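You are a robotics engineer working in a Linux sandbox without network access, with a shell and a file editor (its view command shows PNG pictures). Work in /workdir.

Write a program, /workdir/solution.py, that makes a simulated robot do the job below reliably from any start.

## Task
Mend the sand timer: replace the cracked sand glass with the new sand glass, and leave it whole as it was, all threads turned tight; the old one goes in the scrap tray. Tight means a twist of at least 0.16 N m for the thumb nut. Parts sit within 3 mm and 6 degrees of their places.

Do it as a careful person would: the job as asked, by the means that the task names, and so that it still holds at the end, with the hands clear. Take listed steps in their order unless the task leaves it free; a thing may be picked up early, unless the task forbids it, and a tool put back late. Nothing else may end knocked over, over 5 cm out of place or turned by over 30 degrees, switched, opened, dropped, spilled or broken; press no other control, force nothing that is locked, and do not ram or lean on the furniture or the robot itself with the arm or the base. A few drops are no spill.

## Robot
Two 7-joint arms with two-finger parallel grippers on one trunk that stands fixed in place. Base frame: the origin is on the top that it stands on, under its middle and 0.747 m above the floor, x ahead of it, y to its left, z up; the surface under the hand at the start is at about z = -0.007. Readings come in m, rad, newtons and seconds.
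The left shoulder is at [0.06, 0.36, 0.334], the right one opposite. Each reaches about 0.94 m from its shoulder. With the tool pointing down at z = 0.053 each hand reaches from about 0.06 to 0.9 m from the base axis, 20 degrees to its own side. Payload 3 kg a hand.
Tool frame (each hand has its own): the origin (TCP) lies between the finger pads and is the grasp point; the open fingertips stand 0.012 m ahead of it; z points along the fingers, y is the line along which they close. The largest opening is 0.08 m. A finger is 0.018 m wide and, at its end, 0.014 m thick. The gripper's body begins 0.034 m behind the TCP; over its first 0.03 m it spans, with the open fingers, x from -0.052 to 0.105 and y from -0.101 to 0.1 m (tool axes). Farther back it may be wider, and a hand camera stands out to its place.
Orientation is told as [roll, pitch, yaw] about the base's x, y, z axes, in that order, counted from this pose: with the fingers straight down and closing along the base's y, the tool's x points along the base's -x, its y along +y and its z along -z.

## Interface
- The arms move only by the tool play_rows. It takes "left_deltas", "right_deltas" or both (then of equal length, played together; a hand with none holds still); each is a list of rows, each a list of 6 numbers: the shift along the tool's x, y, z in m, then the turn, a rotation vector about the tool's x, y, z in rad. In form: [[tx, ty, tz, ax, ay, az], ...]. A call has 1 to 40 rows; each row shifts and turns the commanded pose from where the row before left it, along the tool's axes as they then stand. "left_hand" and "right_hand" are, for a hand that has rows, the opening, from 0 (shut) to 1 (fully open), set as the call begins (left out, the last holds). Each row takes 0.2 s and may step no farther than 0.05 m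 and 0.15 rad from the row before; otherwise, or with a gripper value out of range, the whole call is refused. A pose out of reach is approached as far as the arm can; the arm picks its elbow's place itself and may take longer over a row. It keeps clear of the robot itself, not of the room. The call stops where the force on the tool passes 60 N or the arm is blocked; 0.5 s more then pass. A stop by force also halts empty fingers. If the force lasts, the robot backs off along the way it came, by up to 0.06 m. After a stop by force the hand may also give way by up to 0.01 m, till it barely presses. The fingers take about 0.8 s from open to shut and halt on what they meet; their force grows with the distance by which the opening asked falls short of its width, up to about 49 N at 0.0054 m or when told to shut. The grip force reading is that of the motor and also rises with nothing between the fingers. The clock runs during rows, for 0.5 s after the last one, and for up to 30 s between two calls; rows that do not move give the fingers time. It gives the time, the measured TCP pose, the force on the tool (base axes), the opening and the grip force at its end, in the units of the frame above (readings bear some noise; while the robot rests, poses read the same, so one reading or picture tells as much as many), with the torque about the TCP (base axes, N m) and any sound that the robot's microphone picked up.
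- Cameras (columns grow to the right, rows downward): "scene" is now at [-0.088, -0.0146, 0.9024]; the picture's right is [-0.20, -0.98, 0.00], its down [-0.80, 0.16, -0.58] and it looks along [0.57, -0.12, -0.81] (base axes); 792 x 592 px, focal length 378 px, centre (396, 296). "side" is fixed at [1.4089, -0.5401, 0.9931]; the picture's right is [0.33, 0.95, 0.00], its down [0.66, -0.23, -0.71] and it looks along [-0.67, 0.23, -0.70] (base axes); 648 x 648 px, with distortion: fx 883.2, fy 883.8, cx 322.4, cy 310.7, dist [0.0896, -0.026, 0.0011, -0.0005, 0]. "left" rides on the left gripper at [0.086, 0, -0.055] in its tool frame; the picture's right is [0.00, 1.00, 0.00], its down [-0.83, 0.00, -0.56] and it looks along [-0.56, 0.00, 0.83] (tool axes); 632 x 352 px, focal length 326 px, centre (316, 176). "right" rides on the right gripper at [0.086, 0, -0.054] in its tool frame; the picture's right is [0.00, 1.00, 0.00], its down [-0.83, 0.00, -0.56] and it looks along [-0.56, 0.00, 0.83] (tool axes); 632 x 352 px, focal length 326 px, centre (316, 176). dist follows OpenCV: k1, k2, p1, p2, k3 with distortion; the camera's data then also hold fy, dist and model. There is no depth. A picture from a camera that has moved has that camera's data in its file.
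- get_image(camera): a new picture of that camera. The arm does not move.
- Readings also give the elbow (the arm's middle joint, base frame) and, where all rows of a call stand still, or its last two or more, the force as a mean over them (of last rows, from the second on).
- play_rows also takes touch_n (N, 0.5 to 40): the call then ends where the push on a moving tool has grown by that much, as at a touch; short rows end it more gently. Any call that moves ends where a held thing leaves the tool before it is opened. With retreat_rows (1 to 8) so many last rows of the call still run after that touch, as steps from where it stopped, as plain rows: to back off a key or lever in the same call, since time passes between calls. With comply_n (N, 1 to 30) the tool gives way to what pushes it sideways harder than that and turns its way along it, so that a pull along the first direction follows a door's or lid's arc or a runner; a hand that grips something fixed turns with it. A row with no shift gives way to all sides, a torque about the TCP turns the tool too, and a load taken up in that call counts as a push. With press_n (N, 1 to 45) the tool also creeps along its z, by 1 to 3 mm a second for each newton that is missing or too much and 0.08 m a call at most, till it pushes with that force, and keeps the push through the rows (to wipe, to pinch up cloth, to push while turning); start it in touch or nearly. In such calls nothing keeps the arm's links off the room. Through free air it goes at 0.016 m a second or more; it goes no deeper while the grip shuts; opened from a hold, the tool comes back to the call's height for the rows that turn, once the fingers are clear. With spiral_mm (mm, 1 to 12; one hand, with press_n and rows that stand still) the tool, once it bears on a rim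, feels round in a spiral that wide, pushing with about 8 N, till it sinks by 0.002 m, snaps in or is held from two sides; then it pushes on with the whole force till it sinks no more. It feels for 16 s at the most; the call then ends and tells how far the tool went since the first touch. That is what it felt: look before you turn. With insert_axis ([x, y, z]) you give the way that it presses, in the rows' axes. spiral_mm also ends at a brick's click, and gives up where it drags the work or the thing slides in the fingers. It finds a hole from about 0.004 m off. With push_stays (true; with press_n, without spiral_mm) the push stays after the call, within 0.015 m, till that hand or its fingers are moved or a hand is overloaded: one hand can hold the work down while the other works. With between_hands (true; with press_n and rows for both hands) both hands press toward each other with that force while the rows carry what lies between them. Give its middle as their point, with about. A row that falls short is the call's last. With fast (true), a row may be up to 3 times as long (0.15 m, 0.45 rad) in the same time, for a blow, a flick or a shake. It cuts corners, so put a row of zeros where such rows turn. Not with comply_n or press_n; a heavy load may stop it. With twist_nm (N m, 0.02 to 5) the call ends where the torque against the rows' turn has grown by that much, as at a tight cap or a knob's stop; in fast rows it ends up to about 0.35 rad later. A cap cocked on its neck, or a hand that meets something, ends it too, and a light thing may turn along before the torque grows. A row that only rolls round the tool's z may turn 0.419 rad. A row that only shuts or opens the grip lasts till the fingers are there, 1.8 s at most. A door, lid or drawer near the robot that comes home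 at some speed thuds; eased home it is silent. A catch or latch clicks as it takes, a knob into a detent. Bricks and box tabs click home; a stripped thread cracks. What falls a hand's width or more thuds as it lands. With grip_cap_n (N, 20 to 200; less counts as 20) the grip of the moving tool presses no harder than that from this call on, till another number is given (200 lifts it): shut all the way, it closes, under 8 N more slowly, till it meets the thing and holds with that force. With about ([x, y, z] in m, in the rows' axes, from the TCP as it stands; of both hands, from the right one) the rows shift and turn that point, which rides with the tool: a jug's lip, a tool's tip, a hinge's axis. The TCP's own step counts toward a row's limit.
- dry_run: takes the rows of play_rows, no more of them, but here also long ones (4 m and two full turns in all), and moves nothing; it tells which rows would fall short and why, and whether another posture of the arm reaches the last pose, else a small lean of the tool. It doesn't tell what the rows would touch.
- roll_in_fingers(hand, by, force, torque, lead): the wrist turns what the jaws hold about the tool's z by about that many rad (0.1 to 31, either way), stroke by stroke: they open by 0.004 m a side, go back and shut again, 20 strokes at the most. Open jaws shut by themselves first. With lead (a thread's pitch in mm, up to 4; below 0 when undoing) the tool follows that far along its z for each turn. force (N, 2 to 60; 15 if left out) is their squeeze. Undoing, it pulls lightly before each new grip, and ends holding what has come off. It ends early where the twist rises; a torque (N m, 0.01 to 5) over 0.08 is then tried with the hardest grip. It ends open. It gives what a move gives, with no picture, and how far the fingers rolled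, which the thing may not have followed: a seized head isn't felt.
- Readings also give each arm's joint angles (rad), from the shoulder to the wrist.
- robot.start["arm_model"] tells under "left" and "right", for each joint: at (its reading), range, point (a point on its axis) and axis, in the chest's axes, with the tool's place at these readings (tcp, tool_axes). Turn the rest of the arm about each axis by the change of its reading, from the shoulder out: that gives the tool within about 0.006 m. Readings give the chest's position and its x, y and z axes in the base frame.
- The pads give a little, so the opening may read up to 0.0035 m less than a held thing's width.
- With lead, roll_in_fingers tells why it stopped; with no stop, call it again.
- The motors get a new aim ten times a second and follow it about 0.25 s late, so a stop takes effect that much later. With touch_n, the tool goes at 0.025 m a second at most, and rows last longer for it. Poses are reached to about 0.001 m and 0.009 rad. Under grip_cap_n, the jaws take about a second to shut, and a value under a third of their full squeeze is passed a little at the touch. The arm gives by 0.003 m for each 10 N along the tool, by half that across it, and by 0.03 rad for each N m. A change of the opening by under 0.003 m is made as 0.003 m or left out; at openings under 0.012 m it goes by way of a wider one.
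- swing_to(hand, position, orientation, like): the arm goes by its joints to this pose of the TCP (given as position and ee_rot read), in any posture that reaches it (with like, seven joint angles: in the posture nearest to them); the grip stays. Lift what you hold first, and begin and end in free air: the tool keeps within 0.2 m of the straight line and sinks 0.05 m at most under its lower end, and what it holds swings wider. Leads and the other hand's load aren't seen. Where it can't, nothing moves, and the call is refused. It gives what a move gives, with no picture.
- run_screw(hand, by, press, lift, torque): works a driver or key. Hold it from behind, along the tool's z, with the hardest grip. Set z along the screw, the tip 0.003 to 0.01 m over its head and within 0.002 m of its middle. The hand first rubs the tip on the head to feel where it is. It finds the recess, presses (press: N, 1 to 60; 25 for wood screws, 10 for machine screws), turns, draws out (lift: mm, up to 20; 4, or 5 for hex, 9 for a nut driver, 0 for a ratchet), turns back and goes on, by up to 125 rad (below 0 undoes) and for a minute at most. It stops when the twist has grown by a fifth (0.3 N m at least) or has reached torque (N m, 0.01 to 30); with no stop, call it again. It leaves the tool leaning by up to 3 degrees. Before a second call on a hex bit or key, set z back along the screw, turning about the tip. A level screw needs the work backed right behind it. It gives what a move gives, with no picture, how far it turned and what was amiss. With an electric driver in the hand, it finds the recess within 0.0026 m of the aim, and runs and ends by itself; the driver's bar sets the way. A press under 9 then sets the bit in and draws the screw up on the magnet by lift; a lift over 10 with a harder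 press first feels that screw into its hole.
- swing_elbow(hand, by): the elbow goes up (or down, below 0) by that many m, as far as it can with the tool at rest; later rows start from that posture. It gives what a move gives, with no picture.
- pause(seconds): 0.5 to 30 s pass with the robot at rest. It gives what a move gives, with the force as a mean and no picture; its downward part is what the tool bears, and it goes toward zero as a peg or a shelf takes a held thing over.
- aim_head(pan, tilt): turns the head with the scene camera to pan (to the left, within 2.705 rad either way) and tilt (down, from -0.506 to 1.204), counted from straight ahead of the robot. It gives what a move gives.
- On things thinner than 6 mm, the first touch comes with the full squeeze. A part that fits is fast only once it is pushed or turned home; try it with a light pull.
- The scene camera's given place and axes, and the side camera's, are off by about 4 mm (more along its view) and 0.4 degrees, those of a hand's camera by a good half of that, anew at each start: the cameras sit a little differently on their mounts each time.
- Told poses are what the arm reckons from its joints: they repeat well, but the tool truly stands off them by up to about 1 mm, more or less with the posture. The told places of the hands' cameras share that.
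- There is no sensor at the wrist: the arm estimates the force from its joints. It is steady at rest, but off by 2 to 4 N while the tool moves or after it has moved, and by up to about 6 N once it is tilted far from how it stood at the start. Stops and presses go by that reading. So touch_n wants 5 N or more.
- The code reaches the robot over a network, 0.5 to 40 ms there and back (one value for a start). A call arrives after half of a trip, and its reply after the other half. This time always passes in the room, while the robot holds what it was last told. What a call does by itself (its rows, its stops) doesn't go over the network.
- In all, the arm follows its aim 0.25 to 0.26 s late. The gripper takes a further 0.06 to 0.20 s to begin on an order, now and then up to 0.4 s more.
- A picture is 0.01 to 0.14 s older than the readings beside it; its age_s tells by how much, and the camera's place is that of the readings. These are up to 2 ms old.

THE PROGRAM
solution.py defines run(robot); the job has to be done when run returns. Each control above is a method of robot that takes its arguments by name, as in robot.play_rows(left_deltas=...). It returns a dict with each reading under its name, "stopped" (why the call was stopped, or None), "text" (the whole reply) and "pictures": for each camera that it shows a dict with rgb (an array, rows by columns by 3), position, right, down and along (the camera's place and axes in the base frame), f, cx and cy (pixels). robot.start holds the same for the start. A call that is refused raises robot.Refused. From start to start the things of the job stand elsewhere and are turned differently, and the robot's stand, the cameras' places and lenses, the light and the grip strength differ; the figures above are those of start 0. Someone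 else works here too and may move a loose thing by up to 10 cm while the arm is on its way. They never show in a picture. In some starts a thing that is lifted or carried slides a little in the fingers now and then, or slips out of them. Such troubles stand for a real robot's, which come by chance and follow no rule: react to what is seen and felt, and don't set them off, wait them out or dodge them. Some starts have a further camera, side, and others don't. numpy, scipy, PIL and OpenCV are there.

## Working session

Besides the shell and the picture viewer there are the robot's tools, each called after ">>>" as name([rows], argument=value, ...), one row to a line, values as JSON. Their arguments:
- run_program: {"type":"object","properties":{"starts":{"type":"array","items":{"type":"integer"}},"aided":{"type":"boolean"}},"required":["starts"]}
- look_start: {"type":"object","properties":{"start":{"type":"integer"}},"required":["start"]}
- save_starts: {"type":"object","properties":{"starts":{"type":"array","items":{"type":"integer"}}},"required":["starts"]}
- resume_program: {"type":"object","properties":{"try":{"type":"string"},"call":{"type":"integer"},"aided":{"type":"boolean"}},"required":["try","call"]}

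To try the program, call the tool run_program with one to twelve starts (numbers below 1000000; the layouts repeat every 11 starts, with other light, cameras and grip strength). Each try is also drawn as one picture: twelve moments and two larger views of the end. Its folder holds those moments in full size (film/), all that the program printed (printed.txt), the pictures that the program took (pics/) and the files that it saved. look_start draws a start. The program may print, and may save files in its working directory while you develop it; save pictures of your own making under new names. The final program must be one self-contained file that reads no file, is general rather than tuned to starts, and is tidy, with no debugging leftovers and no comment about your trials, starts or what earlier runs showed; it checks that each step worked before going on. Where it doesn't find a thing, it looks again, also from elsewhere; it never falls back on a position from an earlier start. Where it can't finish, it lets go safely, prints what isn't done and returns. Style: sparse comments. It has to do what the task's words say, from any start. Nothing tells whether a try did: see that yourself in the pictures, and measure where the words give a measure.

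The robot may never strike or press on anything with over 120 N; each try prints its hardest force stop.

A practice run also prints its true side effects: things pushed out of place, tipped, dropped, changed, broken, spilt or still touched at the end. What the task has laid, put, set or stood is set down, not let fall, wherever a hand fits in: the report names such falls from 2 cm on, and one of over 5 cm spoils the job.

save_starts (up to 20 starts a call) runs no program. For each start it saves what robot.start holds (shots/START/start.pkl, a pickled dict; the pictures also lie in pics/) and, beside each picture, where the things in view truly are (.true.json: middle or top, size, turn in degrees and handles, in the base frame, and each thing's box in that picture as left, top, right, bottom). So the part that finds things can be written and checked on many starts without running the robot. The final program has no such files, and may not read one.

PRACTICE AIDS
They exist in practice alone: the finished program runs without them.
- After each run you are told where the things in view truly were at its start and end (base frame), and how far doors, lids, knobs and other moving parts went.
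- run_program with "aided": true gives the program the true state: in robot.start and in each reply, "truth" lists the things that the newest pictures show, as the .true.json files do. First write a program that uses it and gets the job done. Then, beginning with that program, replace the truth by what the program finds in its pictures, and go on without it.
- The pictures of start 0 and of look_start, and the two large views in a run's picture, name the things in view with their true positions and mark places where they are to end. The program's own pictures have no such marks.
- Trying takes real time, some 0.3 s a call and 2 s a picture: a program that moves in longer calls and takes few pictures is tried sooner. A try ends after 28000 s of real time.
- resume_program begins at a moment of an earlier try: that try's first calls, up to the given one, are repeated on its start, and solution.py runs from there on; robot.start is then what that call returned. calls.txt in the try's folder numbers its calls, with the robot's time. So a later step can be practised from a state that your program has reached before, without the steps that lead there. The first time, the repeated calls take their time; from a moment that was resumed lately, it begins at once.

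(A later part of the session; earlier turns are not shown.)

>>> run_program(starts=[126,127,128,129,130,131,132,133,134,135,136,137], aided=true)

```text
start 126: the program ran to its end; ended at 1206 s after 760 calls; force stops 0; side effects: none; picture: runs/075_start126/film.png
truly, at the start (base frame, m): timer frame middle [0.472, -0.207, 0.081], turned 170.0 degrees; new sand glass middle [0.343, 0.013, 0.061], turned 110.0 degrees; top plate middle [0.472, -0.207, 0.159], turned 170.0 degrees; thumb nut middle [0.465, -0.251, 0.166], turned 170.0 degrees; thumb nut middle [0.514, -0.191, 0.166], turned 170.0 degrees; thumb nut middle [0.437, -0.178, 0.166], turned 170.0 degrees; cracked sand glass middle [0.472, -0.207, 0.083], turned 170.0 degrees; scrap tray top [0.754, -0.346, -0.001], turned 108.0 degrees; timer leaflet middle [0.278, -0.292, 0.128], turned 137.0 degrees; spares board middle [0.354, 0.063, 0.002], turned 112.0 degrees
truly, at the end (base frame, m): timer frame middle [0.469, -0.207, 0.081], turned 143.0 degrees; new sand glass middle [0.343, 0.013, 0.061], turned 110.0 degrees; cork cup middle [0.471, -0.308, 0.001], turned -105.0 degrees; top plate middle [0.701, -0.18, 0.008], turned -172.0 degrees; thumb nut middle [0.721, -0.519, 0.005], turned -60.0 degrees; thumb nut middle [0.66, -0.5, 0.005], turned 168.0 degrees; thumb nut middle [0.72, -0.46, 0.005], turned -39.0 degrees; cracked sand glass middle [0.47, -0.206, 0.083], turned 143.0 degrees; scrap tray top [0.754, -0.346, -0.001], turned 108.0 degrees
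fi0/18 fi0/24 fi0/24 to0/0 cu0/10 ["the cracked glass isn't in the scrap tray", "the new glass isn't in its place", "the cup isn't in its place", "the top plate isn't in its place", "the first thumb nut isn't felt to be tight", "the second thumb nut isn't felt to be tight", "the third thumb nut isn't felt to be tight"] []
FAILED 760 1205.9 Stuck("the cup can't be reached as it lies") ~^^^^^^^^^^^^^^^

start 127: the program ran to its end; ended at 1973 s after 1023 calls; force stops 0; side effects: none; picture: runs/075_start127/film.png
truly, at the start (base frame, m): timer frame middle [0.425, -0.062, 0.077], turned 112.0 degrees; new sand glass middle [0.54, 0.218, 0.058], turned 4.0 degrees; top plate middle [0.424, -0.062, 0.155], turned 112.0 degrees; thumb nut middle [0.383, -0.079, 0.162], turned 112.0 degrees; thumb nut middle [0.46, -0.089, 0.162], turned 112.0 degrees; thumb nut middle [0.431, -0.017, 0.162], turned 112.0 degrees; cracked sand glass middle [0.425, -0.062, 0.08], turned 112.0 degrees; scrap tray top [0.502, -0.276, -0.004], turned 67.0 degrees; scrap tray middle [0.502, -0.276, 0.007], turned 67.0 degrees
truly, at the end (base frame, m): timer frame middle [0.423, -0.062, 0.077], turned 143.0 degrees; new sand glass middle [0.54, 0.218, 0.058], turned 4.0 degrees; cork cup middle [0.424, -0.062, 0.136], turned 142.0 degrees; top plate middle [0.371, -0.156, 0.007], turned -54.0 degrees; thumb nut middle [0.381, -0.28, 0.002], turned -118.0 degrees; thumb nut middle [0.421, -0.359, 0.002], turned -86.0 degrees; thumb nut middle [0.357, -0.226, 0.002], turned -37.0 degrees; cracked sand glass middle [0.423, -0.061, 0.08], turned 142.0 degrees; scrap tray top [0.502, -0.276, -0.004], turned 67.0 degrees; polishing cloth middle [0.359,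 0.565, 0.019], its own corners [[0.374, 0.549, -0.007], [0.343, 0.658, 0.0], [0.332, 0.507, 0.044], [0.33, 0.448, -0.007]], 19% lying open
se0/4 th0/4 to180/8 to180/9 to180/9 to164/10 to167/10 to167/10 to167/10 to167/10 to167/10 ["the cracked glass isn't in the scrap tray", "the new glass isn't in its place", "the top plate isn't in its place", "the first thumb nut isn't felt to be tight", "the second thumb nut isn't felt to be tight", "the third thumb nut isn't felt to be tight"] []
FAILED 1023 1972.9 Stuck("the top plate can't be set upright") ~^^^^^^^^^^^^^^^

start 128: the program ran to its end; ended at 1094 s after 649 calls; force stops 0; side effects: timer nut2 on the floor; timer nut2 was dropped, not set down; timer nut1 was dropped, not set down; picture: runs/075_start128/film.png
truly, at the start (base frame, m): timer frame middle [0.499, 0.13, 0.081], turned 133.0 degrees; new sand glass middle [0.411, 0.318, 0.061], turned -158.0 degrees; top plate middle [0.499, 0.13, 0.159], turned 133.0 degrees; thumb nut middle [0.466, 0.099, 0.166], turned 133.0 degrees; thumb nut middle [0.542, 0.117, 0.166], turned 133.0 degrees; thumb nut middle [0.488, 0.174, 0.166], turned 133.0 degrees; cracked sand glass middle [0.499, 0.13, 0.083], turned 133.0 degrees; scrap tray top [0.49, -0.223, -0.001], turned 104.0 degrees; spares board middle [0.44, 0.363, 0.002], turned 88.0 degrees; scrap tray middle [0.49, -0.223, 0.01], turned 104.0 degrees
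truly, at the end (base frame, m): timer frame middle [0.493, 0.137, 0.081], turned 53.0 degrees; new sand glass middle [0.411, 0.318, 0.061], turned -158.0 degrees; top plate middle [0.493, 0.137, 0.159], turned 53.0 degrees; thumb nut middle [0.457, 0.164, 0.166], turned 173.0 degrees; thumb nut middle [0.501, 0.52, 0.005], turned -124.0 degrees; thumb nut middle [0.985, 0.087, -0.733], turned 61.0 degrees; cracked sand glass middle [0.493, 0.136, 0.083], turned 53.0 degrees; scrap tray top [0.49, -0.223, -0.001], turned 104.0 degrees; polishing cloth middle [0.338, 0.627, 0.023], its own corners [[0.353, 0.612, -0.004], [0.319, 0.72, 0.004], [0.312, 0.569, 0.048], [0.311, 0.51, -0.004]], 19% lying open
fi0/20 fi0/23 fi0/23 se90/49 se90/49 se90/49 se90/49 se90/49 ["the cracked glass isn't in the scrap tray", "the new glass isn't in its place", "the first thumb nut isn't felt to be tight", "the second thumb nut isn't felt to be tight", "the third thumb nut isn't felt to be tight"] []
FAILED 649 1094.1 Stuck('the second thumb nut is nowhere to be seen') ~^^^^^^^^^^^^^^^

start 129: the program ran to its end; ended at 861 s after 534 calls; force stops 0; side effects: timer nut0 on the floor; picture: runs/075_start129/film.png
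truly, at the start (base frame, m): timer frame middle [0.498, -0.215, 0.075], turned 59.0 degrees; new sand glass middle [0.362, -0.012, 0.056], turned -26.0 degrees; top plate middle [0.498, -0.215, 0.154], turned 59.0 degrees; thumb nut middle [0.459, -0.192, 0.16], turned 59.0 degrees; thumb nut middle [0.497, -0.26, 0.161], turned 59.0 degrees; thumb nut middle [0.537, -0.193, 0.161], turned 59.0 degrees; cracked sand glass middle [0.498, -0.215, 0.078], turned 59.0 degrees; scrap tray top [0.661, -0.448, -0.006], turned 126.0 degrees; scrap tray middle [0.661, -0.448, 0.005], turned 126.0 degrees; timer leaflet middle [0.249, -0.305, 0.123], turned 130.0 degrees
truly, at the end (base frame, m): timer frame middle [0.499, -0.213, 0.075], turned 12.0 degrees; new sand glass middle [0.362, -0.012, 0.056], turned -26.0 degrees; top plate middle [0.499, -0.214, 0.154], turned 12.0 degrees; thumb nut middle [1.128, 0.073, -0.74], turned 158.0 degrees; thumb nut middle [0.465, -0.242, 0.161], turned 128.0 degrees; thumb nut middle [0.721, -0.24, 0.0], turned -178.0 degrees; cracked sand glass middle [0.499, -0.213, 0.078], turned 12.0 degrees; scrap tray top [0.661, -0.448, -0.006], turned 126.0 degrees
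se0/69 se0/69 se0/69 se0/69 se0/69 ["the cracked glass isn't in the scrap tray", "the new glass isn't in its place", "the first thumb nut isn't felt to be tight", "the second thumb nut isn't felt to be tight", "the third thumb nut isn't felt to be tight"] []
FAILED 534 861.3 Stuck('the second thumb nut is nowhere to be seen') ~^^^^^^^^^^^^^^^

start 130: the program ran to its end; ended at 1479 s after 919 calls; force stops 0; side effects: none; picture: runs/075_start130/film.png
truly, at the start (base frame, m): timer frame middle [0.448, -0.053, 0.076], turned 48.0 degrees; new sand glass middle [0.372, 0.283, 0.057], turned 82.0 degrees; top plate middle [0.448, -0.053, 0.154], turned 48.0 degrees; thumb nut middle [0.415, -0.023, 0.161], turned 48.0 degrees; thumb nut middle [0.439, -0.097, 0.161], turned 48.0 degrees; thumb nut middle [0.491, -0.039, 0.161], turned 48.0 degrees; cracked sand glass middle [0.448, -0.053, 0.079], turned 48.0 degrees; scrap tray top [0.517, -0.245, -0.005], turned 63.0 degrees; scrap tray middle [0.517, -0.245, 0.006], turned 63.0 degrees
truly, at the end (base frame, m): timer frame middle [0.432, -0.04, 0.076], turned 29.0 degrees; new sand glass middle [0.372, 0.283, 0.057], turned 82.0 degrees; cork cup middle [0.5, 0.179, -0.004], turned -16.0 degrees; top plate middle [0.44, -0.385, 0.004], turned -83.0 degrees; thumb nut middle [0.56, 0.12, 0.001], turned -155.0 degrees; thumb nut middle [0.541, -0.38, 0.001], turned 96.0 degrees; thumb nut middle [0.401, -0.28, 0.001], turned 161.0 degrees; cracked sand glass middle [0.577, -0.141, 0.049], turned -86.0 degrees; scrap tray top [0.512, -0.277, -0.005], turned 81.0 degrees; scrap tray middle [0.512, -0.277, 0.006], turned 81.0 degrees; timer leaflet middle [0.211, -0.028,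 0.123], turned 93.0 degrees
se0/4 to1/11 cu0/0 cr90/13 cr90/40 cr90/40 M:right arm doesn't reach [ 0.54 -0.08  0.25]; M:right arm doesn't reach [ 0.62 -0.13  0.25]; M:right arm doesn't reach [ 0.63 -0.13  0.25]; M:right arm doesn't reach [ 0.63 -0.13  0.25]; M:right arm doesn't reach [ 0.63 -0.13  0.25]; M:right arm doesn't reach [ 0.63 -0.13  0.26]; M:right arm doesn't reach [ 0.63 -0.13  0.27]; M:right arm doesn't reach [ 0.63 -0.13  0.27]; M:right arm doesn't reach [ 0.63 -0.13  0.27]; M:right arm doesn't reach [ 0.63 -0.13  0.27]; M:right arm doesn't reach [ 0.63 -0.13  0.27]; M:right arm doesn't reach [ 0.63 -0.13  0.27]; M:right arm doesn't reach [ 0.63 -0.13  0.27]; FAILED 918 1479.0 Stuck(Trouble("the right arm doesn't reach [ 0.63 -0.13  0.27]")) ~~~~~~~~~~~^^^^^^^^^^^

start 131: the program ran to its end; ended at 3063 s after 1815 calls; force stops 0; side effects: none; picture: runs/075_start131/film.png
truly, at the start (base frame, m): timer frame middle [0.503, 0.062, 0.079], turned 133.0 degrees; new sand glass middle [0.433, 0.357, 0.06], turned 76.0 degrees; top plate middle [0.503, 0.062, 0.157], turned 133.0 degrees; thumb nut middle [0.47, 0.031, 0.164], turned 133.0 degrees; thumb nut middle [0.546, 0.049, 0.164], turned 133.0 degrees; thumb nut middle [0.493, 0.106, 0.164], turned 133.0 degrees; cracked sand glass middle [0.503, 0.062, 0.082], turned 133.0 degrees; scrap tray top [0.514, -0.151, -0.002], turned 130.0 degrees; spares board middle [0.418, 0.416, 0.001], turned 95.0 degrees; scrap tray middle [0.514, -0.151, 0.009], turned 130.0 degrees
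truly, at the end (base frame, m): timer frame middle [0.504, 0.063, 0.079], turned 133.0 degrees; new sand glass middle [0.504, 0.062, 0.082], turned -22.0 degrees; cork cup middle [0.504, 0.062, 0.139], turned 64.0 degrees; top plate middle [0.504, 0.062, 0.157], turned 134.0 degrees; thumb nut middle [0.471, 0.032, 0.164], turned 91.0 degrees; thumb nut middle [0.547, 0.05, 0.164], turned -77.0 degrees; thumb nut middle [0.493, 0.107, 0.164], turned 74.0 degrees; cracked sand glass middle [0.514, -0.15, 0.056], turned -167.0 degrees; scrap tray top [0.512, -0.153, -0.002], turned 131.0 degrees
fi90/26 fi90/36 fi90/36 M:first thumb nut doesn't come down on the table; fi0/34 fi0/34 th0/31 to0/0 cu0/0 cr0/0 ne90/14 ne90/16 ne90/16 ne0/19 ne0/19 cu-1/50 cu0/46 cu0/46 to0/38 fi0/42 [] [0.4, 0.38, 0.37]
done 1815 calls 3063.5 s

start 132: the program ran to its end; ended at 2655 s after 1623 calls; force stops 0; side effects: none; picture: runs/075_start132/film.png
truly, at the start (base frame, m): timer frame middle [0.501, -0.276, 0.078], turned 107.0 degrees; new sand glass middle [0.351, 0.006, 0.059], turned 42.0 degrees; top plate middle [0.501, -0.276, 0.157], turned 107.0 degrees; thumb nut middle [0.458, -0.289, 0.164], turned 107.0 degrees; thumb nut middle [0.534, -0.306, 0.164], turned 107.0 degrees; thumb nut middle [0.511, -0.232, 0.164], turned 107.0 degrees; cracked sand glass middle [0.501, -0.276, 0.081], turned 107.0 degrees; scrap tray top [0.726, -0.397, -0.003], turned 141.0 degrees; timer leaflet middle [0.331, -0.377, 0.126], turned 131.0 degrees; spares board middle [0.322, 0.069, 0.0], turned 137.0 degrees
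truly, at the end (base frame, m): timer frame middle [0.5, -0.275, 0.078], turned 106.0 degrees; new sand glass middle [0.501, -0.275, 0.081], turned -72.0 degrees; top plate middle [0.501, -0.276, 0.157], turned -134.0 degrees; thumb nut middle [0.457, -0.288, 0.164], turned 32.0 degrees; thumb nut middle [0.533, -0.306, 0.164], turned 2.0 degrees; thumb nut middle [0.511, -0.232, 0.164], turned 61.0 degrees; cracked sand glass middle [0.727, -0.396, 0.055], turned 170.0 degrees; scrap tray top [0.727, -0.398, -0.003], turned 142.0 degrees
to0/0 cu0/0 cr90/16 cr90/17 cr90/17 cr0/18 cr0/18 ne0/31 cu0/24 to0/16 to0/18 to0/18 th0/34 [] [0.39, 0.34, 0.39]
done 1623 calls 2654.7 s

start 133: the program ran to its end; ended at 2588 s after 1618 calls; force stops 0; side effects: none; picture: runs/075_start133/film.png
truly, at the start (base frame, m): timer frame middle [0.441, -0.2, 0.083], turned 115.0 degrees; new sand glass middle [0.322, -0.063, 0.064], turned 76.0 degrees; top plate middle [0.441, -0.2, 0.161], turned 115.0 degrees; thumb nut middle [0.401, -0.219, 0.168], turned 115.0 degrees; thumb nut middle [0.478, -0.225, 0.168], turned 115.0 degrees; thumb nut middle [0.445, -0.155, 0.168], turned 115.0 degrees; cracked sand glass middle [0.441, -0.2, 0.086], turned 115.0 degrees; scrap tray top [0.67, -0.399, 0.002], turned 137.0 degrees; scrap tray middle [0.67, -0.399, 0.013], turned 137.0 degrees
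truly, at the end (base frame, m): timer frame middle [0.441, -0.201, 0.083], turned 116.0 degrees; new sand glass middle [0.442, -0.2, 0.086], turned -47.0 degrees; top plate middle [0.441, -0.2, 0.161], turned 116.0 degrees; thumb nut middle [0.4, -0.22, 0.168], turned 62.0 degrees; thumb nut middle [0.478, -0.226, 0.168], turned 18.0 degrees; thumb nut middle [0.444, -0.156, 0.168], turned 92.0 degrees; cracked sand glass middle [0.669, -0.397, 0.06], turned 171.0 degrees; scrap tray top [0.67, -0.399, 0.002], turned 137.0 degrees
fi0/4 th0/22 to0/0 cu0/24 cr0/0 ne0/17 cu0/14 cu0/24 cu0/24 to0/54 se0/42 [] [0.29, 0.33, 0.35]
done 1618 calls 2588.5 s

start 134: the program ran to its end; ended at 2708 s after 1662 calls; force stops 0; side effects: none; picture: runs/075_start134/film.png
truly, at the start (base frame, m): timer frame middle [0.363, 0.07, 0.081], turned 110.0 degrees; new sand glass middle [0.436, 0.281, 0.062], turned -157.0 degrees; top plate middle [0.363, 0.07, 0.159], turned 110.0 degrees; thumb nut middle [0.321, 0.055, 0.166], turned 110.0 degrees; thumb nut middle [0.398, 0.041, 0.166], turned 110.0 degrees; thumb nut middle [0.371, 0.114, 0.166], turned 110.0 degrees; cracked sand glass middle [0.363, 0.07, 0.084], turned 110.0 degrees; scrap tray top [0.39, -0.261, 0.0], turned 54.0 degrees; spares board middle [0.472, 0.321, 0.003], turned 75.0 degrees; scrap tray middle [0.39, -0.261, 0.011], turned 54.0 degrees
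truly, at the end (base frame, m): timer frame middle [0.365, 0.071, 0.081], turned 110.0 degrees; new sand glass middle [0.366, 0.07, 0.084], turned -77.0 degrees; top plate middle [0.365, 0.071, 0.159], turned -11.0 degrees; thumb nut middle [0.323, 0.056, 0.166], turned -40.0 degrees; thumb nut middle [0.399, 0.042, 0.166], turned 33.0 degrees; thumb nut middle [0.373, 0.115, 0.166], turned 111.0 degrees; cracked sand glass middle [0.391, -0.26, 0.058], turned 69.0 degrees; scrap tray top [0.39, -0.261, 0.0], turned 54.0 degrees; polishing cloth middle [0.35, 0.616, 0.023], its own corners [[0.365, 0.6, -0.003], [0.334, 0.709, 0.004], [0.324, 0.558, 0.048], [0.322, 0.499, -0.003]], 19% lying open
th0/23 to0/0 cu0/18 cu0/31 cu0/31 cr0/0 ne0/0 cu0/8 cu0/21 cu0/21 to0/23 th0/23 [] [0.42, 0.34, 0.47]
done 1662 calls 2708.1 s

start 135: the program ran to its end; ended at 2139 s after 1184 calls; force stops 0; side effects: timer glass broken; picture: runs/075_start135/film.png
truly, at the start (base frame, m): timer frame middle [0.544, 0.058, 0.081], turned 61.0 degrees; new sand glass middle [0.501, 0.269, 0.062], turned -107.0 degrees; top plate middle [0.544, 0.058, 0.16], turned 61.0 degrees; thumb nut middle [0.504, 0.079, 0.167], turned 61.0 degrees; thumb nut middle [0.545, 0.013, 0.167], turned 61.0 degrees; thumb nut middle [0.582, 0.081, 0.167], turned 61.0 degrees; cracked sand glass middle [0.544, 0.058, 0.084], turned 61.0 degrees; scrap tray top [0.497, -0.222, 0.0], turned 103.0 degrees; spares board middle [0.509, 0.312, 0.003], turned 89.0 degrees; scrap tray middle [0.497, -0.222, 0.011], turned 103.0 degrees
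truly, at the end (base frame, m): timer frame middle [0.542, 0.058, 0.081], turned -84.0 degrees; new sand glass middle [9.007, -12.254, -60.692], turned 15.0 degrees; cork cup middle [0.399, 0.12, 0.002], turned -48.0 degrees; top plate middle [0.381, -0.02, 0.009], turned -31.0 degrees; thumb nut middle [0.42, -0.12, 0.006], turned 116.0 degrees; thumb nut middle [0.381, -0.139, 0.006], turned 35.0 degrees; thumb nut middle [0.481, -0.099, 0.006], turned 39.0 degrees; cracked sand glass middle [0.5, -0.221, 0.058], turned -119.0 degrees; scrap tray top [0.497, -0.222, 0.0], turned 103.0 degrees; polishing cloth middle [0.352, 0.603, 0.023], its own corners [[0.367, 0.587, -0.003], [0.336, 0.697, 0.004], [0.325, 0.545, 0.049], [0.323, 0.487, -0.003]], 19% lying open
fi0/12 se0/21 th0/4 to0/0 cu180/15 cu80/44 cu80/44 M:cup slipped out of the fingers; cu0/43 cr0/13 ne26/1494 ne26/1494 ne26/1494 ne26/1494 ne26/1494 ne26/1494 ne26/1494 ["the new glass isn't in its place", "the cup isn't in its place", "the top plate isn't in its place", "the first thumb nut isn't felt to be tight", "the second thumb nut isn't felt to be tight", "the third thumb nut isn't felt to be tight"] []
FAILED 1184 2138.8 Stuck('the new glass is nowhere to be seen') ~^^^^^^^^^^^^^^^

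start 136: the program ran to its end; ended at 3774 s after 2250 calls; force stops 0; side effects: timer top was dropped, not set down; timer nut0 was dropped, not set down; timer nut1 was dropped, not set down; timer nut2 was dropped, not set down; picture: runs/075_start136/film.png
truly, at the start (base frame, m): timer frame middle [0.36, 0.054, 0.083], turned 123.0 degrees; new sand glass middle [0.42, 0.228, 0.064], turned 56.0 degrees; top plate middle [0.36, 0.054, 0.161], turned 123.0 degrees; thumb nut middle [0.322, 0.03, 0.168], turned 123.0 degrees; thumb nut middle [0.4, 0.034, 0.168], turned 123.0 degrees; thumb nut middle [0.357, 0.099, 0.168], turned 123.0 degrees; cracked sand glass middle [0.36, 0.054, 0.086], turned 123.0 degrees; scrap tray top [0.413, -0.284, 0.002], turned 112.0 degrees; spares board middle [0.439, 0.283, 0.005], turned 97.0 degrees; scrap tray middle [0.413, -0.284, 0.013], turned 112.0 degrees
truly, at the end (base frame, m): timer frame middle [0.36, 0.053, 0.083], turned 123.0 degrees; new sand glass middle [0.359, 0.054, 0.086], turned 39.0 degrees; top plate middle [0.359, 0.054, 0.161], turned 3.0 degrees; thumb nut middle [0.4, 0.033, 0.168], turned 162.0 degrees; thumb nut middle [0.357, 0.098, 0.168], turned 6.0 degrees; thumb nut middle [0.322, 0.029, 0.168], turned 117.0 degrees; cracked sand glass middle [0.415, -0.284, 0.06], turned 6.0 degrees; scrap tray top [0.413, -0.284, 0.002], turned 112.0 degrees
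fi0/7 fi0/16 fi0/16 se0/14 se0/16 se0/16 M:second thumb nut slipped out of the fingers; se0/35 th131/14 th0/16 th0/16 to14/17 M:top plate doesn't come down on the table; to0/20 to0/20 cu0/0 cr0/16 ne0/18 cu0/16 to0/1 to0/20 to0/20 M:first thumb nut isn't where it was; fi90/21 fi0/19 fi0/19 se0/24 M:second thumb nut slipped out of the fingers; se0/15 M:right arm met something; se0/15 M:right arm met something; se0/15 M:right arm met something; se0/15 se0/19 se0/19 th0/16 [] [0.38, 0.32, 0.35]
done 2250 calls 3773.7 s

start 137: the program ran to its end; ended at 1687 s after 941 calls; force stops 0; side effects: timer cork is still touched; picture: runs/075_start137/film.png
truly, at the start (base frame, m): timer frame middle [0.472, -0.207, 0.081], turned 170.0 degrees; new sand glass middle [0.343, 0.013, 0.061], turned 110.0 degrees; top plate middle [0.472, -0.207, 0.159], turned 170.0 degrees; thumb nut middle [0.465, -0.251, 0.166], turned 170.0 degrees; thumb nut middle [0.514, -0.191, 0.166], turned 170.0 degrees; thumb nut middle [0.437, -0.178, 0.166], turned 170.0 degrees; cracked sand glass middle [0.472, -0.207, 0.083], turned 170.0 degrees; scrap tray top [0.754, -0.346, -0.001], turned 108.0 degrees; timer leaflet middle [0.278, -0.292, 0.128], turned 137.0 degrees
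truly, at the end (base frame, m): timer frame middle [0.479, -0.206, 0.081], turned 137.0 degrees; new sand glass middle [0.343, 0.013, 0.061], turned 110.0 degrees; cork cup middle [0.503, -0.726, 0.098], turned -167.0 degrees; top plate middle [0.719, -0.201, 0.008], turned -163.0 degrees; thumb nut middle [0.68, -0.1, 0.005], turned -83.0 degrees; thumb nut middle [0.66, -0.5, 0.005], turned -128.0 degrees; thumb nut middle [0.72, -0.461, 0.005], turned -88.0 degrees; cracked sand glass middle [0.479, -0.206, 0.083], turned 136.0 degrees; scrap tray top [0.754, -0.346, -0.001], turned 108.0 degrees
M:second thumb nut slipped out of the fingers; se0/14 M:second thumb nut slipped out of the fingers; se0/22 th0/13 th0/24 th0/24 to0/24 cu180/17 M:cup slipped out of the fingers; cu180/25 M:right arm met something; M:right arm was stopped: stopped in row 2 (right hand): the arm was blocked; the; M:right arm was stopped: stopped in row 2 (right hand): the arm was blocked (for; M:right arm was stopped: stopped in row 2 (right hand): the arm was blocked (for; M:right arm was stopped: stopped in row 3 (right hand): the arm was blocked; the; M:right arm was stopped: stopped in row 2 (right hand): the arm was blocked (for; M:right arm was stopped: stopped in row 2 (right hand): the arm was blocked (for; M:right arm was stopped: stopped in row 2 (right hand): the arm was blocked (for; M:right arm was stopped: stopped in row 2 (right hand): the arm was blocked (for; M:right arm was stopped: stopped in row 2 (right hand): the arm was blocked (for; M:right arm was stopped: stopped in row 3 (right hand): the arm was blocked; the; M:right arm was stopped: stopped in row 3 (right hand): the arm was blocked; the; FAILED 941 1687.2 Stuck(Trouble('the right arm was stopped: stopped in row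 3 (right hand): the arm was blocked; the commanded pose is now the measured one')) ~~~~~~~~~~~^^^^^^^^^^^^
```

```bash
cd /workdir; grep -n "Mishap\|INJECTED\|HUNT" runs/075_start130/log.txt | head -30; n=$(grep -n "doesn't reach" runs/075_start130/log.txt | head -1 | cut -d: -f1); sed -n "$((n-75)),$((n+25))p" runs/075_start130/log.txt | grep -v '^ *~' | cut -c1-280
```

```text
892: INJECTED DROP second thumb nut
899:Mishap: the second thumb nut slipped out of the fingers
939:  HUNT 2 secon s0.92 e0.9 t0/0 r45 z176 18s
959:  HUNT 1 secon s0.88 e1.0 t0/0 r45 z176 6s
1363: INJECTED DROP top plate
1370:Mishap: the top plate slipped out of the fingers
1399:  HUNT 3 top p s0.74 e1.5 t0/1 r113 z43 105s
1426:  HUNT 1 top p s0.75 e1.2 t0/1 r113 z43 21s
1540: INJECTED DROP cup
1547:Mishap: the cup slipped out of the fingers
1583:  HUNT 3 cup s1.00 e1.6 t0/0 r0 z144 96s
1604:  HUNT 1 cup s1.04 e1.1 t0/0 r0 z144 10s
1711:  INJECTED DROP cracked glass
1718:Mishap: the cracked glass slipped out of the fingers
1746:   HUNT 2 crack s0.57 e1.8 t89/90 r137 z23 460s
1773:   HUNT 1 crack s0.51 e1.7 t90/90 r137 z23 30s
1845:   HUNT 1 crack s0.55 e2.1 t90/90 r408 z23 71s
1865:   HUNT 1 crack s0.53 e1.6 t89/90 r408 z23 31s
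1922:Mishap: the right arm doesn't reach [ 0.54 -0.08  0.25]
1935:Mishap: the right arm doesn't reach [ 0.62 -0.13  0.25]
1948:Mishap: the right arm doesn't reach [ 0.63 -0.13  0.25]
1961:Mishap: the right arm doesn't reach [ 0.63 -0.13  0.25]
1974:Mishap: the right arm doesn't reach [ 0.63 -0.13  0.25]
1987:Mishap: the right arm doesn't reach [ 0.63 -0.13  0.26]
1995:Mishap: the right arm doesn't reach [ 0.63 -0.13  0.27]
2003:Mishap: the right arm doesn't reach [ 0.63 -0.13  0.27]
2011:Mishap: the right arm doesn't reach [ 0.63 -0.13  0.27]
2019:Mishap: the right arm doesn't reach [ 0.63 -0.13  0.27]
2027:Mishap: the right arm doesn't reach [ 0.63 -0.13  0.27]
2035:Mishap: the right arm doesn't reach [ 0.63 -0.13  0.27]
    . 846 t1383 r 1 [0.0,0.0,0.0] 0.00 _hand=1 > p [669.1,-437.9,250.7] [-0.2,20.4,163.6] F [-0.6,0.3,1.5] Tz-0.40 H [-1.7,-0.3,-0.5] q [-0.25,0.17,0.13] o80.0 g0
    . 847 t1384 r 5 [-27.3,0.3,-10.0] -0.01 > p [641.1,-429.8,250.7] [0.1,20.1,164.2] F [0.4,0.0,0.9] Tz-0.39 H [-1.7,-0.3,-0.5] q [-0.26,0.09,0.13] o80.0 g0
    . 848 t1386 r 5 [-34.6,0.0,94.9] 0.00 > p [641.3,-429.7,149.4] [0.1,20.1,164.2] F [-0.6,1.1,2.2] Tz-0.14 H [-1.9,-0.4,-0.8] q [-0.20,0.31,0.05] o80.0 g0
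    . 849 get_image right timer[432,-40,76]y29 new s[372,283,57]y82 top p[440,-385,4]y-83 thumb[560,120,1]y-155 thumb[541,-380,1]y96 thumb[401,-280,1]y161 crack[601,-419,14]y-154t90
    . 850 t1389 r 12 [-1.2,50.4,-0.5] 1.38 > p [596.0,-461.1,150.0] [-0.2,20.1,80.0] F [0.0,0.0,1.1] Tz-0.38 H [-1.9,-0.4,-0.9] q [0.24,0.30,-0.36] o80.0 g0
    . 851 swing_to right [-0.11,0.29,-0.00,2.20,-0.53,0.74,-1.11]
    . 852 get_image right timer[432,-40,76]y29 new s[372,283,57]y82 top p[440,-385,4]y-83 thumb[560,120,1]y-155 thumb[541,-380,1]y96 thumb[401,-280,1]y161 crack[601,-419,14]y-154t90
    . 853 t1393 r 12 [-1.8,54.2,-0.7] 1.43 > p [557.8,-413.3,149.3] [-0.1,19.9,-7.0] F [-0.5,-0.1,-0.4] Tz-0.47 H [-1.3,-0.4,-1.5] q [-0.05,0.31,-0.06] o80.0 g0
    . 854 get_image right timer[432,-40,76]y29 new s[372,283,57]y82 top p[440,-385,4]y-83 thumb[560,120,1]y-155 thumb[541,-380,1]y96 thumb[401,-280,1]y161 crack[601,-419,14]y-154t90
    . 855 t1396 r 11 [-4.8,49.8,-1.7] 1.24 > p [597.8,-376.7,149.7] [0.0,19.9,-82.9] F [-1.9,-0.5,0.1] Tz-0.43 H [-1.3,-0.4,-1.5] q [-0.00,0.29,-0.11] o80.0 g0
    . 856 get_image right timer[432,-40,76]y29 new s[372,283,57]y82 top p[440,-385,4]y-83 thumb[560,120,1]y-155 thumb[541,-380,1]y96 thumb[401,-280,1]y161 crack[601,-419,14]y-154t90
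   = look_round [600.1,-418.9,-7.5] 0.159 -> (view849 view852 view854 view856) 
   HUNT 1 crack s0.53 e1.6 t89/90 r408 z23 31s
  = locate cracked glass 0.06 -> [625.3,-471.2,15.2]y114.0t89.8 
  = scrapped -> False 
  = seated cracked glass -> False 
  = handy cracked glass -> False 
  > turn_over cracked glass (right left)
  = turn_over cracked glass (right left) -> False 
  > pick_up cracked glass (right left)
   > reach_in [587.8,-389.9,20.7]y-57.5t28.8 0.06
    . 857 t1407 r 1 [0.0,0.0,0.0] 0.00 _hand=0.75 > p [597.8,-376.8,149.6] [0.0,19.9,-82.8] F [-1.8,-0.4,0.3] Tz-0.45 H [-1.4,-0.5,-1.4] q [-0.00,0.29,-0.11] o60.0 g0
    . 858 t1409 r 8 [16.8,-3.8,0.6] -0.32 > p [590.3,-361.3,149.6] [-16.3,-23.8,-57.3] F [-1.4,0.3,1.2] Tz-0.22 H [-1.3,-0.5,-1.4] q [0.41,0.30,-0.30] o60.0 g0
    . 859 swing_to right [0.12,0.29,-0.01,2.20,-0.67,0.86,1.67]
    . 860 t1412 r 4 [30.8,19.7,66.6] -0.00 > p [589.5,-361.2,73.2] [-16.3,-23.8,-57.4] F [-2.5,1.5,2.3] Tz0.07 H [-1.4,-1.0,-1.3] q [0.14,0.46,-0.04] o60.0 g0
    . 861 t1418 r 31 [-0.0,0.0,59.8] 0.00 uch_n=5 > p [587.9,-390.0,20.3] [-16.3,-23.8,-57.4] F [-0.9,1.1,2.6] Tz-0.22 H [-1.4,-1.1,-1.3] q [0.12,0.58,-0.10] o60.0 g0
    = lower [587.8,-389.9,20.7]y-57.5t28.8 [29.5,480.3,876.6] -> -0.000437 
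   = reach_in [587.8,-389.9,20.7]y-57.5t28.8 0.06 -> ([1.8,28.8,52.6] True) 
   . 862 t1420 r 1 [0.0,0.0,0.0] 0.00 _hand=0 cap_n=200 > p [587.8,-390.0,20.4] [-16.3,-23.8,-57.4] F [-1.0,1.1,2.6] Tz-0.19 H [-1.4,-1.1,-1.4] q [0.12,0.58,-0.10] o45.6 g37
   . 863 t1421 r 4 [0.0,-0.0,-6.0] 0.00 > p [587.8,-387.5,25.6] [-16.3,-23.7,-57.4] F [-1.1,1.2,-0.1] Tz-0.42 H [-1.4,-1.1,-1.4] q [0.13,0.57,-0.09] o45.6 g36
   . 864 t1422 r 4 [0.0,-0.0,-6.0] 0.00 > p [588.1,-384.4,31.6] [-16.3,-23.7,-57.4] F [-0.6,0.5,0.5] Tz-0.53 H [-1.4,-1.0,-1.4] q [0.13,0.56,-0.09] o45.6 g36
   . 865 t1425 r 11 [0.0,-0.0,-60.0] 0.00 > p [590.2,-355.3,83.8] [-16.3,-23.7,-57.4] F [-1.8,0.8,-0.6] Tz-0.24 H [-1.4,-1.1,-1.4] q [0.15,0.44,-0.04] o45.6 g36
  = pick_up cracked glass (right left) -> True 
  > lay_down cracked glass
   = free_place cracked glass ([5.4,-0.0,87.5]y0.0t65.0) [580.0,-140.0,-9.7]y10.6
   . 866 t1428 r 4 [-33.4,-21.3,-72.1] 0.00 > p [590.1,-354.9,165.7] [-16.4,-23.7,-57.4] F [-1.0,1.3,-0.6] Tz-0.23 H [-1.5,-0.9,-2.0] q [0.15,0.26,-0.02] o45.5 g36
   . 867 t1432 r 15 [84.3,183.2,-9.5] -1.20 > p [584.8,-138.9,154.0] [-0.5,65.1,10.2] F [-2.2,1.5,-0.6] Tz-0.43 H [-2.4,-1.0,-1.5] q [0.19,1.25,0.35] o45.6 g35
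   . 868 swing_to right [0.33,1.22,-0.01,0.67,0.19,2.37,0.20]
   . 869 t1434 r 3 [-28.5,-0.0,13.3] 0.00 > p [585.6,-139.3,122.6] [-0.3,65.0,10.2] F [-3.4,1.8,0.7] Tz-0.26 H [-2.4,-1.4,-1.9] q [0.33,1.29,0.00] o45.6 g36
   . 870 t1440 r 26 [-44.2,-0.0,20.6] 0.00 uch_n=5 > p [584.0,-139.9,80.3] [-0.4,65.0,10.2] F [-2.5,2.8,4.2] Tz-0.26 H [-2.5,-1.4,-1.8] q [0.29,1.46,0.16] o45.6 g36 stopped in row 24 (right hand): the force on the tool changed by as much as was asked; the commanded pose now 
   . 871 t1441 r 5 [-5.9,0.0,2.7] 0.00 uch_n=5 > p [583.7,-140.0,80.3] [-0.4,65.0,10.2] F [-2.5,2.8,2.4] Tz-0.32 H [-2.4,-1.5,-1.8] q [0.29,1.48,0.15] o45.6 g36 stopped in row 2 (right hand): the force on the tool changed by as much as was asked; the commanded pose now l
   = lower [585.3,-139.0,73.8]y10.6t65.0 -> 0.006464 
   . 872 t1442 r 1 [0.0,0.0,0.0] 0.00 _hand=0.77 > p [583.7,-140.0,80.2] [-0.4,65.0,10.2] F [-2.7,2.8,1.1] Tz-0.33 H [-2.4,-1.4,-1.8] q [0.29,1.48,0.15] o61.6 g0
   . 873 t1444 r 7 [54.4,-0.2,-25.3] 0.00 > p [583.2,-140.0,140.4] [-0.4,65.0,10.2] F [-3.2,2.8,-0.7] Tz-0.10 H [-2.5,-1.4,-1.8] q [0.30,1.50,0.16] o61.6 g0
  > locate cracked glass 0.06
   > look_round [578.4,-141.1,-9.7] 0.26
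    . 874 t1444 r 1 [0.0,0.0,0.0] 0.00 _hand=1 > p [583.2,-140.0,140.3] [-0.4,65.0,10.2] F [-3.3,2.9,-0.7] Tz-0.10 H [-2.5,-1.4,-1.8] q [0.30,1.50,0.16] o79.6 g0
    . 875 t1446 r 4 [69.1,-0.2,-32.2] 0.00 > p [582.2,-139.8,216.4] [-0.4,65.0,10.2] F [-2.2,2.0,-1.0] Tz-0.15 H [-2.2,-1.4,-1.7] q [0.29,1.39,0.18] o79.6 g0
    . 876 t1446 r 11 [67.1,40.9,15.4] 0.77 > p [582.4,-137.6,218.3] [-0.5,63.2,8.0] F [-2.2,1.3,-0.2] Tz-0.30 H [-2.2,-1.4,-1.8] q [0.29,1.44,0.19] o79.6 g0
    . 877 t1447 r 4 [75.4,3.5,-6.0] -0.00 > p [581.3,-137.0,226.6] [-0.5,63.3,8.0] F [-1.8,1.9,0.0] Tz-0.26 H [-2.1,-1.4,-1.8] q [0.30,1.43,0.07] o79.6 g0
Mishap: the right arm doesn't reach [ 0.54 -0.08  0.25]
. 878 t1448 r 1 [0.0,0.0,0.0] 0.00 > p [581.4,-137.0,226.5] [-0.4,63.3,8.0] F [-1.8,1.8,0.1] Tz-0.28 H [-2.3,-1.4,-1.8] q [0.30,1.43,0.07] o79.6 g0
. 879 t1449 r 7 [-0.0,-0.0,-45.0] 0.00 > p [592.0,-135.5,233.7] [-0.4,63.4,8.1] F [-2.6,1.6,0.1] Tz-0.24 H [-2.0,-1.0,-1.8] q [0.28,1.24,0.13] o79.6 g0
> discard
 > recover cracked glass
  > locate cracked glass 0.2
   > look_round [578.4,-141.1,-9.7] 0.26
    . 880 t1450 r 1 [0.0,0.0,0.0] 0.00 _hand=1 > p [592.0,-135.6,233.8] [-0.4,63.3,8.1] F [-2.6,1.7,0.2] Tz-0.21 H [-2.1,-1.1,-1.7] q [0.28,1.24,0.13] o79.6 g0
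    . 881 t1451 r 3 [-0.8,-0.2,-31.9] -0.00 > p [592.0,-135.5,233.8] [-0.4,63.4,8.1] F [-2.5,1.9,0.1] Tz-0.18 H [-2.1,-1.1,-1.8] q [0.28,1.24,0.13] o79.6 g0
Mishap: the right arm doesn't reach [ 0.62 -0.13  0.25]
. 882 t1452 r 1 [0.0,0.0,0.0] 0.00 > p [592.0,-135.6,233.8] [-0.4,63.3,8.1] F [-2.5,1.9,0.1] Tz-0.20 H [-2.1,-1.1,-1.8] q [0.28,1.24,0.13] o79.6 g0
. 883 t1452 r 7 [0.0,-0.0,-45.0] 0.00 > p [592.0,-136.7,233.8] [-0.4,63.4,8.0] F [-1.7,1.4,0.2] Tz-0.26 H [-2.1,-1.0,-1.7] q [0.28,1.26,0.13] o79.6 g0
> discard
 > recover cracked glass
  > locate cracked glass 0.2
   > look_round [578.4,-141.1,-9.7] 0.26
    . 884 t1453 r 1 [0.0,0.0,0.0] 0.00 _hand=1 > p [592.0,-136.7,233.9] [-0.4,63.4,8.1] F [-1.8,1.4,-0.1] Tz-0.26 H [-2.0,-1.2,-1.8] q [0.28,1.25,0.13] o79.6 g0
    . 885 t1454 r 3 [-0.4,0.8,-44.4] -0.00 > p [592.0,-136.7,233.9] [-0.4,63.4,8.1] F [-1.7,1.5,0.0] Tz-0.26 H [-2.0,-1.2,-1.7] q [0.28,1.25,0.13] o79.6 g0
```

```bash
cd /workdir && n=$(grep -n "met something" runs/075_start137/log.txt | head -1 | cut -d: -f1); sed -n "$((n-50)),$((n+40))p" runs/075_start137/log.txt | grep -v '^ *~' | cut -c1-330
```

```text
   . 874 t1453 r 2 [1.9,0.0,-5.2] 0.00 > p [578.0,-476.2,126.8] [0.3,20.2,78.2] F [2.6,-0.2,1.0] Tz-0.04 H [0.2,-0.4,0.1] q [-0.15,0.31,-0.01] o79.9 g0
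   . 875 t1456 r 12 [-2.3,-38.8,-4.8] -1.36 > p [613.9,-454.3,131.0] [0.2,20.0,161.6] F [2.6,0.5,2.5] Tz0.01 H [0.3,-0.4,0.0] q [-0.50,0.33,0.25] o79.9 g0
   . 876 swing_to right [-0.27,0.31,0.05,2.38,-0.46,0.12,-2.60]
   . 877 t1458 r 2 [-0.5,-0.0,1.3] 0.00 > p [614.3,-454.3,129.6] [0.2,19.9,161.5] F [1.0,0.7,0.7] Tz0.15 H [0.5,-0.5,-0.3] q [-0.27,0.31,0.05] o79.9 g0
   . 878 get_image right timer[479,-206,81]y137 new s[343,13,61]y110 cork [582,-444,1]y58t180 top p[719,-201,8]y-163 thumb[680,-100,5]y-83 thumb[660,-500,5]y-128 thumb[720,-461,5]y-88 crack[479,-206,83]y136
  = look_round [583.0,-444.0,-3.6] 0.122 -> (view868 view870 view873 view878) 
  HUNT 1 cup s1.12 e1.7 t179/180 r258 z5 11s
 = locate cup 0.2 -> [582.9,-443.7,7.9]y90.0t180.0 
 = seated cup -> False 
 = handy cup -> False 
 > turn_over cup (right left)
 = turn_over cup (right left) -> False 
 > pick_up cup (right left)
  > reach_in [584.9,-444.2,10.5]y164.1t20.0 0.0624
   . 879 t1464 r 1 [0.0,0.0,0.0] 0.00 _hand=0.78 > p [614.3,-454.3,129.5] [0.2,19.9,161.5] F [0.9,0.6,0.6] Tz0.15 H [0.5,-0.6,-0.3] q [-0.27,0.31,0.05] o62.9 g0
   . 880 t1464 r 2 [0.5,0.0,-1.3] 0.00 > p [614.5,-454.3,130.7] [0.2,20.0,161.5] F [1.6,1.4,0.2] Tz0.14 H [0.4,-0.5,-0.2] q [-0.27,0.31,0.05] o62.9 g0
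   . 881 t1466 r 6 [-16.8,-1.1,-1.2] -0.05 > p [598.0,-447.7,131.0] [-0.1,-20.0,164.0] F [3.1,1.6,0.5] Tz-0.13 H [0.4,-0.6,-0.2] q [-0.43,0.47,0.27] o62.9 g0
   . 882 swing_to right [-0.18,0.46,0.00,1.94,0.04,1.10,-3.06]
   . 883 t1469 r 4 [28.5,-0.0,78.0] -0.00 > p [597.9,-448.0,47.7] [-0.2,-20.0,164.0] F [2.1,0.1,0.0] Tz-0.14 H [0.1,-0.3,-0.4] q [-0.19,0.61,0.02] o62.9 g0
   . 884 t1474 r 21 [-0.0,0.0,39.6] 0.00 uch_n=5 > p [584.8,-444.4,10.7] [-0.2,-19.9,164.0] F [2.7,1.2,1.2] Tz-0.10 H [0.2,-0.3,-0.5] q [-0.19,0.67,0.02] o62.8 g0
   = lower [584.9,-444.2,10.5]y164.1t20.0 [329.8,-93.6,939.4] -> 0.0001849 
  = reach_in [584.9,-444.2,10.5]y164.1t20.0 0.0624 -> ([13.2,-3.7,37.6] True) 
  . 885 t1475 r 1 [0.0,0.0,0.0] 0.00 _hand=0 cap_n=200 > p [584.7,-444.6,10.6] [-0.1,-19.9,164.0] F [3.0,0.3,0.5] Tz-0.08 H [0.2,-0.3,-0.4] q [-0.19,0.67,0.02] o46.0 g46
  . 886 t1476 r 4 [-0.0,0.0,-6.0] 0.00 > p [587.1,-445.0,15.3] [-0.1,-19.9,164.0] F [1.7,0.9,-1.2] Tz-0.13 H [0.2,-0.3,-0.5] q [-0.19,0.66,0.02] o46.0 g46
  . 887 t1478 r 4 [-0.0,0.0,-6.0] 0.00 > p [588.6,-445.3,21.7] [-0.1,-19.9,164.0] F [2.7,1.3,-3.1] Tz-0.05 H [0.2,-0.2,-0.4] q [-0.19,0.65,0.02] o46.0 g46
  . 888 t1480 r 8 [-0.0,0.0,-40.0] 0.00 > p [602.4,-449.3,59.1] [-0.1,-19.9,164.0] F [1.9,0.0,-1.2] Tz-0.01 H [0.0,-0.2,-0.5] q [-0.18,0.60,0.00] o45.8 g45
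 = pick_up cup (right left) -> True 
 > lay_down cup
  = free_place cup ([8.1,-0.0,36.5]y0.0t70.0 [-2.8,0.0,25.0]y0.0t20.1) [480.0,-720.0,-4.4]y-75.8
  . 889 t1486 r 4 [-22.6,0.0,-62.0] 0.00 > p [601.8,-449.1,125.3] [-0.1,-20.0,164.0] F [3.0,-0.4,0.1] Tz-0.02 H [0.1,-0.3,-0.6] q [-0.18,0.47,0.01] o45.8 g45
  . 890 t1492 r 32 [80.6,-53.8,53.0] 3.42 > p [481.5,-727.8,76.4] [0.5,70.1,-75.1] F [1.6,-1.7,0.0] Tz-0.33 H [0.0,0.4,-0.2] q [-0.68,1.26,-0.42] o45.8 g45
  . 891 swing_to right [-0.84,1.22,-0.12,0.96,0.55,2.15,0.38]stopped (right hand): the arm was blocked (forearm on something outside); the commanded pose is now the measured one
  . 892 t1495 r 2 [2.5,1.6,-2.1] -0.00 > p [481.4,-727.1,76.4] [-1.6,70.8,-77.5] F [1.2,0.2,1.1] Tz-0.20 H [0.4,0.6,0.7] q [-0.84,1.22,-0.12] o45.8 g45 the right forearm leant on something, up to 5 N
  . 893 t1501 r 26 [-45.4,-0.0,16.5] 0.00 uch_n=5 > p [482.7,-725.0,30.0] [-1.2,70.2,-77.2] F [1.4,-1.8,2.0] Tz-0.31 H [0.7,-0.4,0.2] q [-0.84,1.33,-0.11] o45.8 g45 the right forearm leant on something, up to 44 N stopped in row 26 (right hand): the arm was blocked (forearm on something outside); the commanded pose is now 
Mishap: the right arm met something
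. 894 t1502 r 1 [0.0,0.0,0.0] 0.00 > p [482.9,-724.8,29.8] [-1.2,70.2,-77.1] F [0.2,-1.4,1.5] Tz-0.41 H [0.8,-0.5,0.3] q [-0.84,1.33,-0.11] o45.8 g45
. 895 t1502 r 7 [0.0,-0.0,-45.0] 0.00 > p [486.7,-726.1,32.8] [-1.1,70.2,-76.6] F [0.6,0.0,-1.4] Tz-0.36 H [0.6,-0.7,0.5] q [-0.84,1.35,-0.10] o45.8 g45 the right forearm leant on something, up to 58 N hardest press of base, trunk or arm so far: 48 N stopped in row 2 (right hand): the arm was blocked; the commanded pose is now t
> recover cup
 > lay_down cup
  = free_place cup ([8.1,-0.0,36.5]y0.0t70.0 [-2.8,0.0,25.0]y0.0t20.1) [560.0,-800.0,-4.4]y83.9
  . 896 t1514 r 8 [177.9,-1.2,-64.1] 0.00 > p [486.2,-725.8,36.9] [-1.1,70.5,-76.7] F [0.9,-1.3,0.1] Tz-0.33 H [0.5,-0.3,0.9] q [-0.84,1.34,-0.10] o45.8 g45 the right forearm leant on something, up to 31 N hardest press of base, trunk or arm so far: 48 N stopped in row 2 (right hand): the arm was blocked; the commanded pose is n
Mishap: the right arm was stopped: stopped in row 2 (right hand): the arm was blocked; the commanded pose is now the measured one
. 897 t1515 r 1 [0.0,0.0,0.0] 0.00 > p [486.2,-725.8,36.9] [-1.1,70.5,-76.7] F [1.0,-1.0,-0.1] Tz-0.31 H [0.6,-0.3,0.9] q [-0.84,1.34,-0.10] o45.8 g46 the right forearm leant on something, up to 5 N hardest press of base, trunk or arm so far: 48 N
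. 898 t1516 r 7 [-0.0,0.0,-45.0] 0.00 > p [489.4,-726.8,38.8] [-0.6,70.2,-76.0] F [-0.6,-0.4,-0.6] Tz-0.38 H [0.4,-0.1,0.8] q [-0.84,1.35,-0.10] o45.8 g45 the right forearm leant on something, up to 25 N hardest press of base, trunk or arm so far: 48 N stopped in row 2 (right hand): the arm was blocked (forearm on something outs
> recover cup
 > lay_down cup
  = free_place cup ([8.1,-0.0,36.5]y0.0t70.0 [-2.8,0.0,25.0]y0.0t20.1) [500.0,-780.0,-4.4]y-101.8
  . 899 t1529 r 2 [17.5,-0.1,-6.3] 0.00 > p [488.7,-727.1,57.8] [-0.7,70.2,-76.1] F [1.2,-0.9,0.2] Tz-0.22 H [0.4,-0.3,0.8] q [-0.84,1.29,-0.10] o45.6 g44 the right forearm leant on something, up to 8 N hardest press of base, trunk or arm so far: 48 N
  . 900 t1530 r 5 [-2.4,3.9,-64.4] 0.15 > p [490.2,-728.0,59.0] [-0.8,70.2,-76.9] F [1.9,-1.3,-0.3] Tz-0.27 H [1.2,0.0,0.8] q [-0.84,1.29,-0.10] o45.6 g44 the right forearm leant on something, up to 21 N hardest press of base, trunk or arm so far: 48 N stopped in row 2 (right hand): the arm was blocked (forearm on something outs
Mishap: the right arm was stopped: stopped in row 2 (right hand): the arm was blocked (forearm on something outside); the commanded pose is now the measured one
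. 901 t1531 r 1 [0.0,0.0,0.0] 0.00 > p [490.2,-728.0,58.9] [-0.8,70.2,-76.9] F [1.8,-1.1,0.0] Tz-0.28 H [1.1,0.1,0.7] q [-0.84,1.29,-0.10] o45.6 g43 the right forearm leant on something, up to 5 N hardest press of base, trunk or arm so far: 48 N
. 902 t1532 r 7 [0.0,-0.0,-45.0] 0.00 > p [493.3,-729.6,61.6] [-0.8,69.8,-76.7] F [0.5,-1.4,-1.0] Tz-0.35 H [0.5,0.3,0.9] q [-0.84,1.30,-0.10] o45.6 g44 the right forearm leant on something, up to 32 N hardest press of base, trunk or arm so far: 48 N stopped in row 2 (right hand): the arm was blocked (forearm on something outsid
> recover cup
 > lay_down cup
  = free_place cup ([8.1,-0.0,36.5]y0.0t70.0 [-2.8,0.0,25.0]y0.0t20.1) [440.0,-760.0,-4.4]y-93.1
  . 903 t1546 r 2 [6.3,-0.0,-2.3] 0.00 > p [493.2,-730.0,68.4] [-0.7,69.8,-76.6] F [-0.1,0.4,-2.4] Tz-0.49 H [0.6,0.2,0.9] q [-0.84,1.28,-0.10] o45.6 g44 the right forearm leant on something, up to 10 N hardest press of base, trunk or arm so far: 48 N
  . 904 t1547 r 5 [-2.6,-58.4,-32.1] 0.10 > p [491.6,-726.8,67.9] [-0.7,70.4,-77.5] F [1.7,-0.2,2.1] Tz-0.18 H [0.5,0.9,0.0] q [-0.84,1.26,-0.10] o45.6 g44 the right forearm leant on something, up to 38 N hardest press of base, trunk or arm so far: 48 N stopped in row 2 (right hand): the arm was blocked (forearm on something out
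Mishap: the right arm was stopped: stopped in row 2 (right hand): the arm was blocked (forearm on something outside); the commanded pose is now the measured one
. 905 t1548 r 1 [0.0,0.0,0.0] 0.00 > p [492.4,-727.4,68.8] [-0.7,70.3,-77.5] F [1.4,0.5,1.0] Tz-0.33 H [1.0,0.2,0.0] q [-0.84,1.26,-0.10] o45.6 g44 the right forearm leant on something, up to 16 N hardest press of base, trunk or arm so far: 48 N
. 906 t1548 r 7 [-0.0,-0.0,-45.0] 0.00 > p [495.1,-728.3,70.0] [-0.5,70.2,-77.0] F [0.8,0.5,0.3] Tz-0.34 H [0.7,0.1,-0.2] q [-0.84,1.27,-0.10] o45.6 g44 the right forearm leant on something, up to 40 N hardest press of base, trunk or arm so far: 48 N stopped in row 2 (right hand): the arm was blocked; the commanded pose is now t
> recover cup
 > lay_down cup
```

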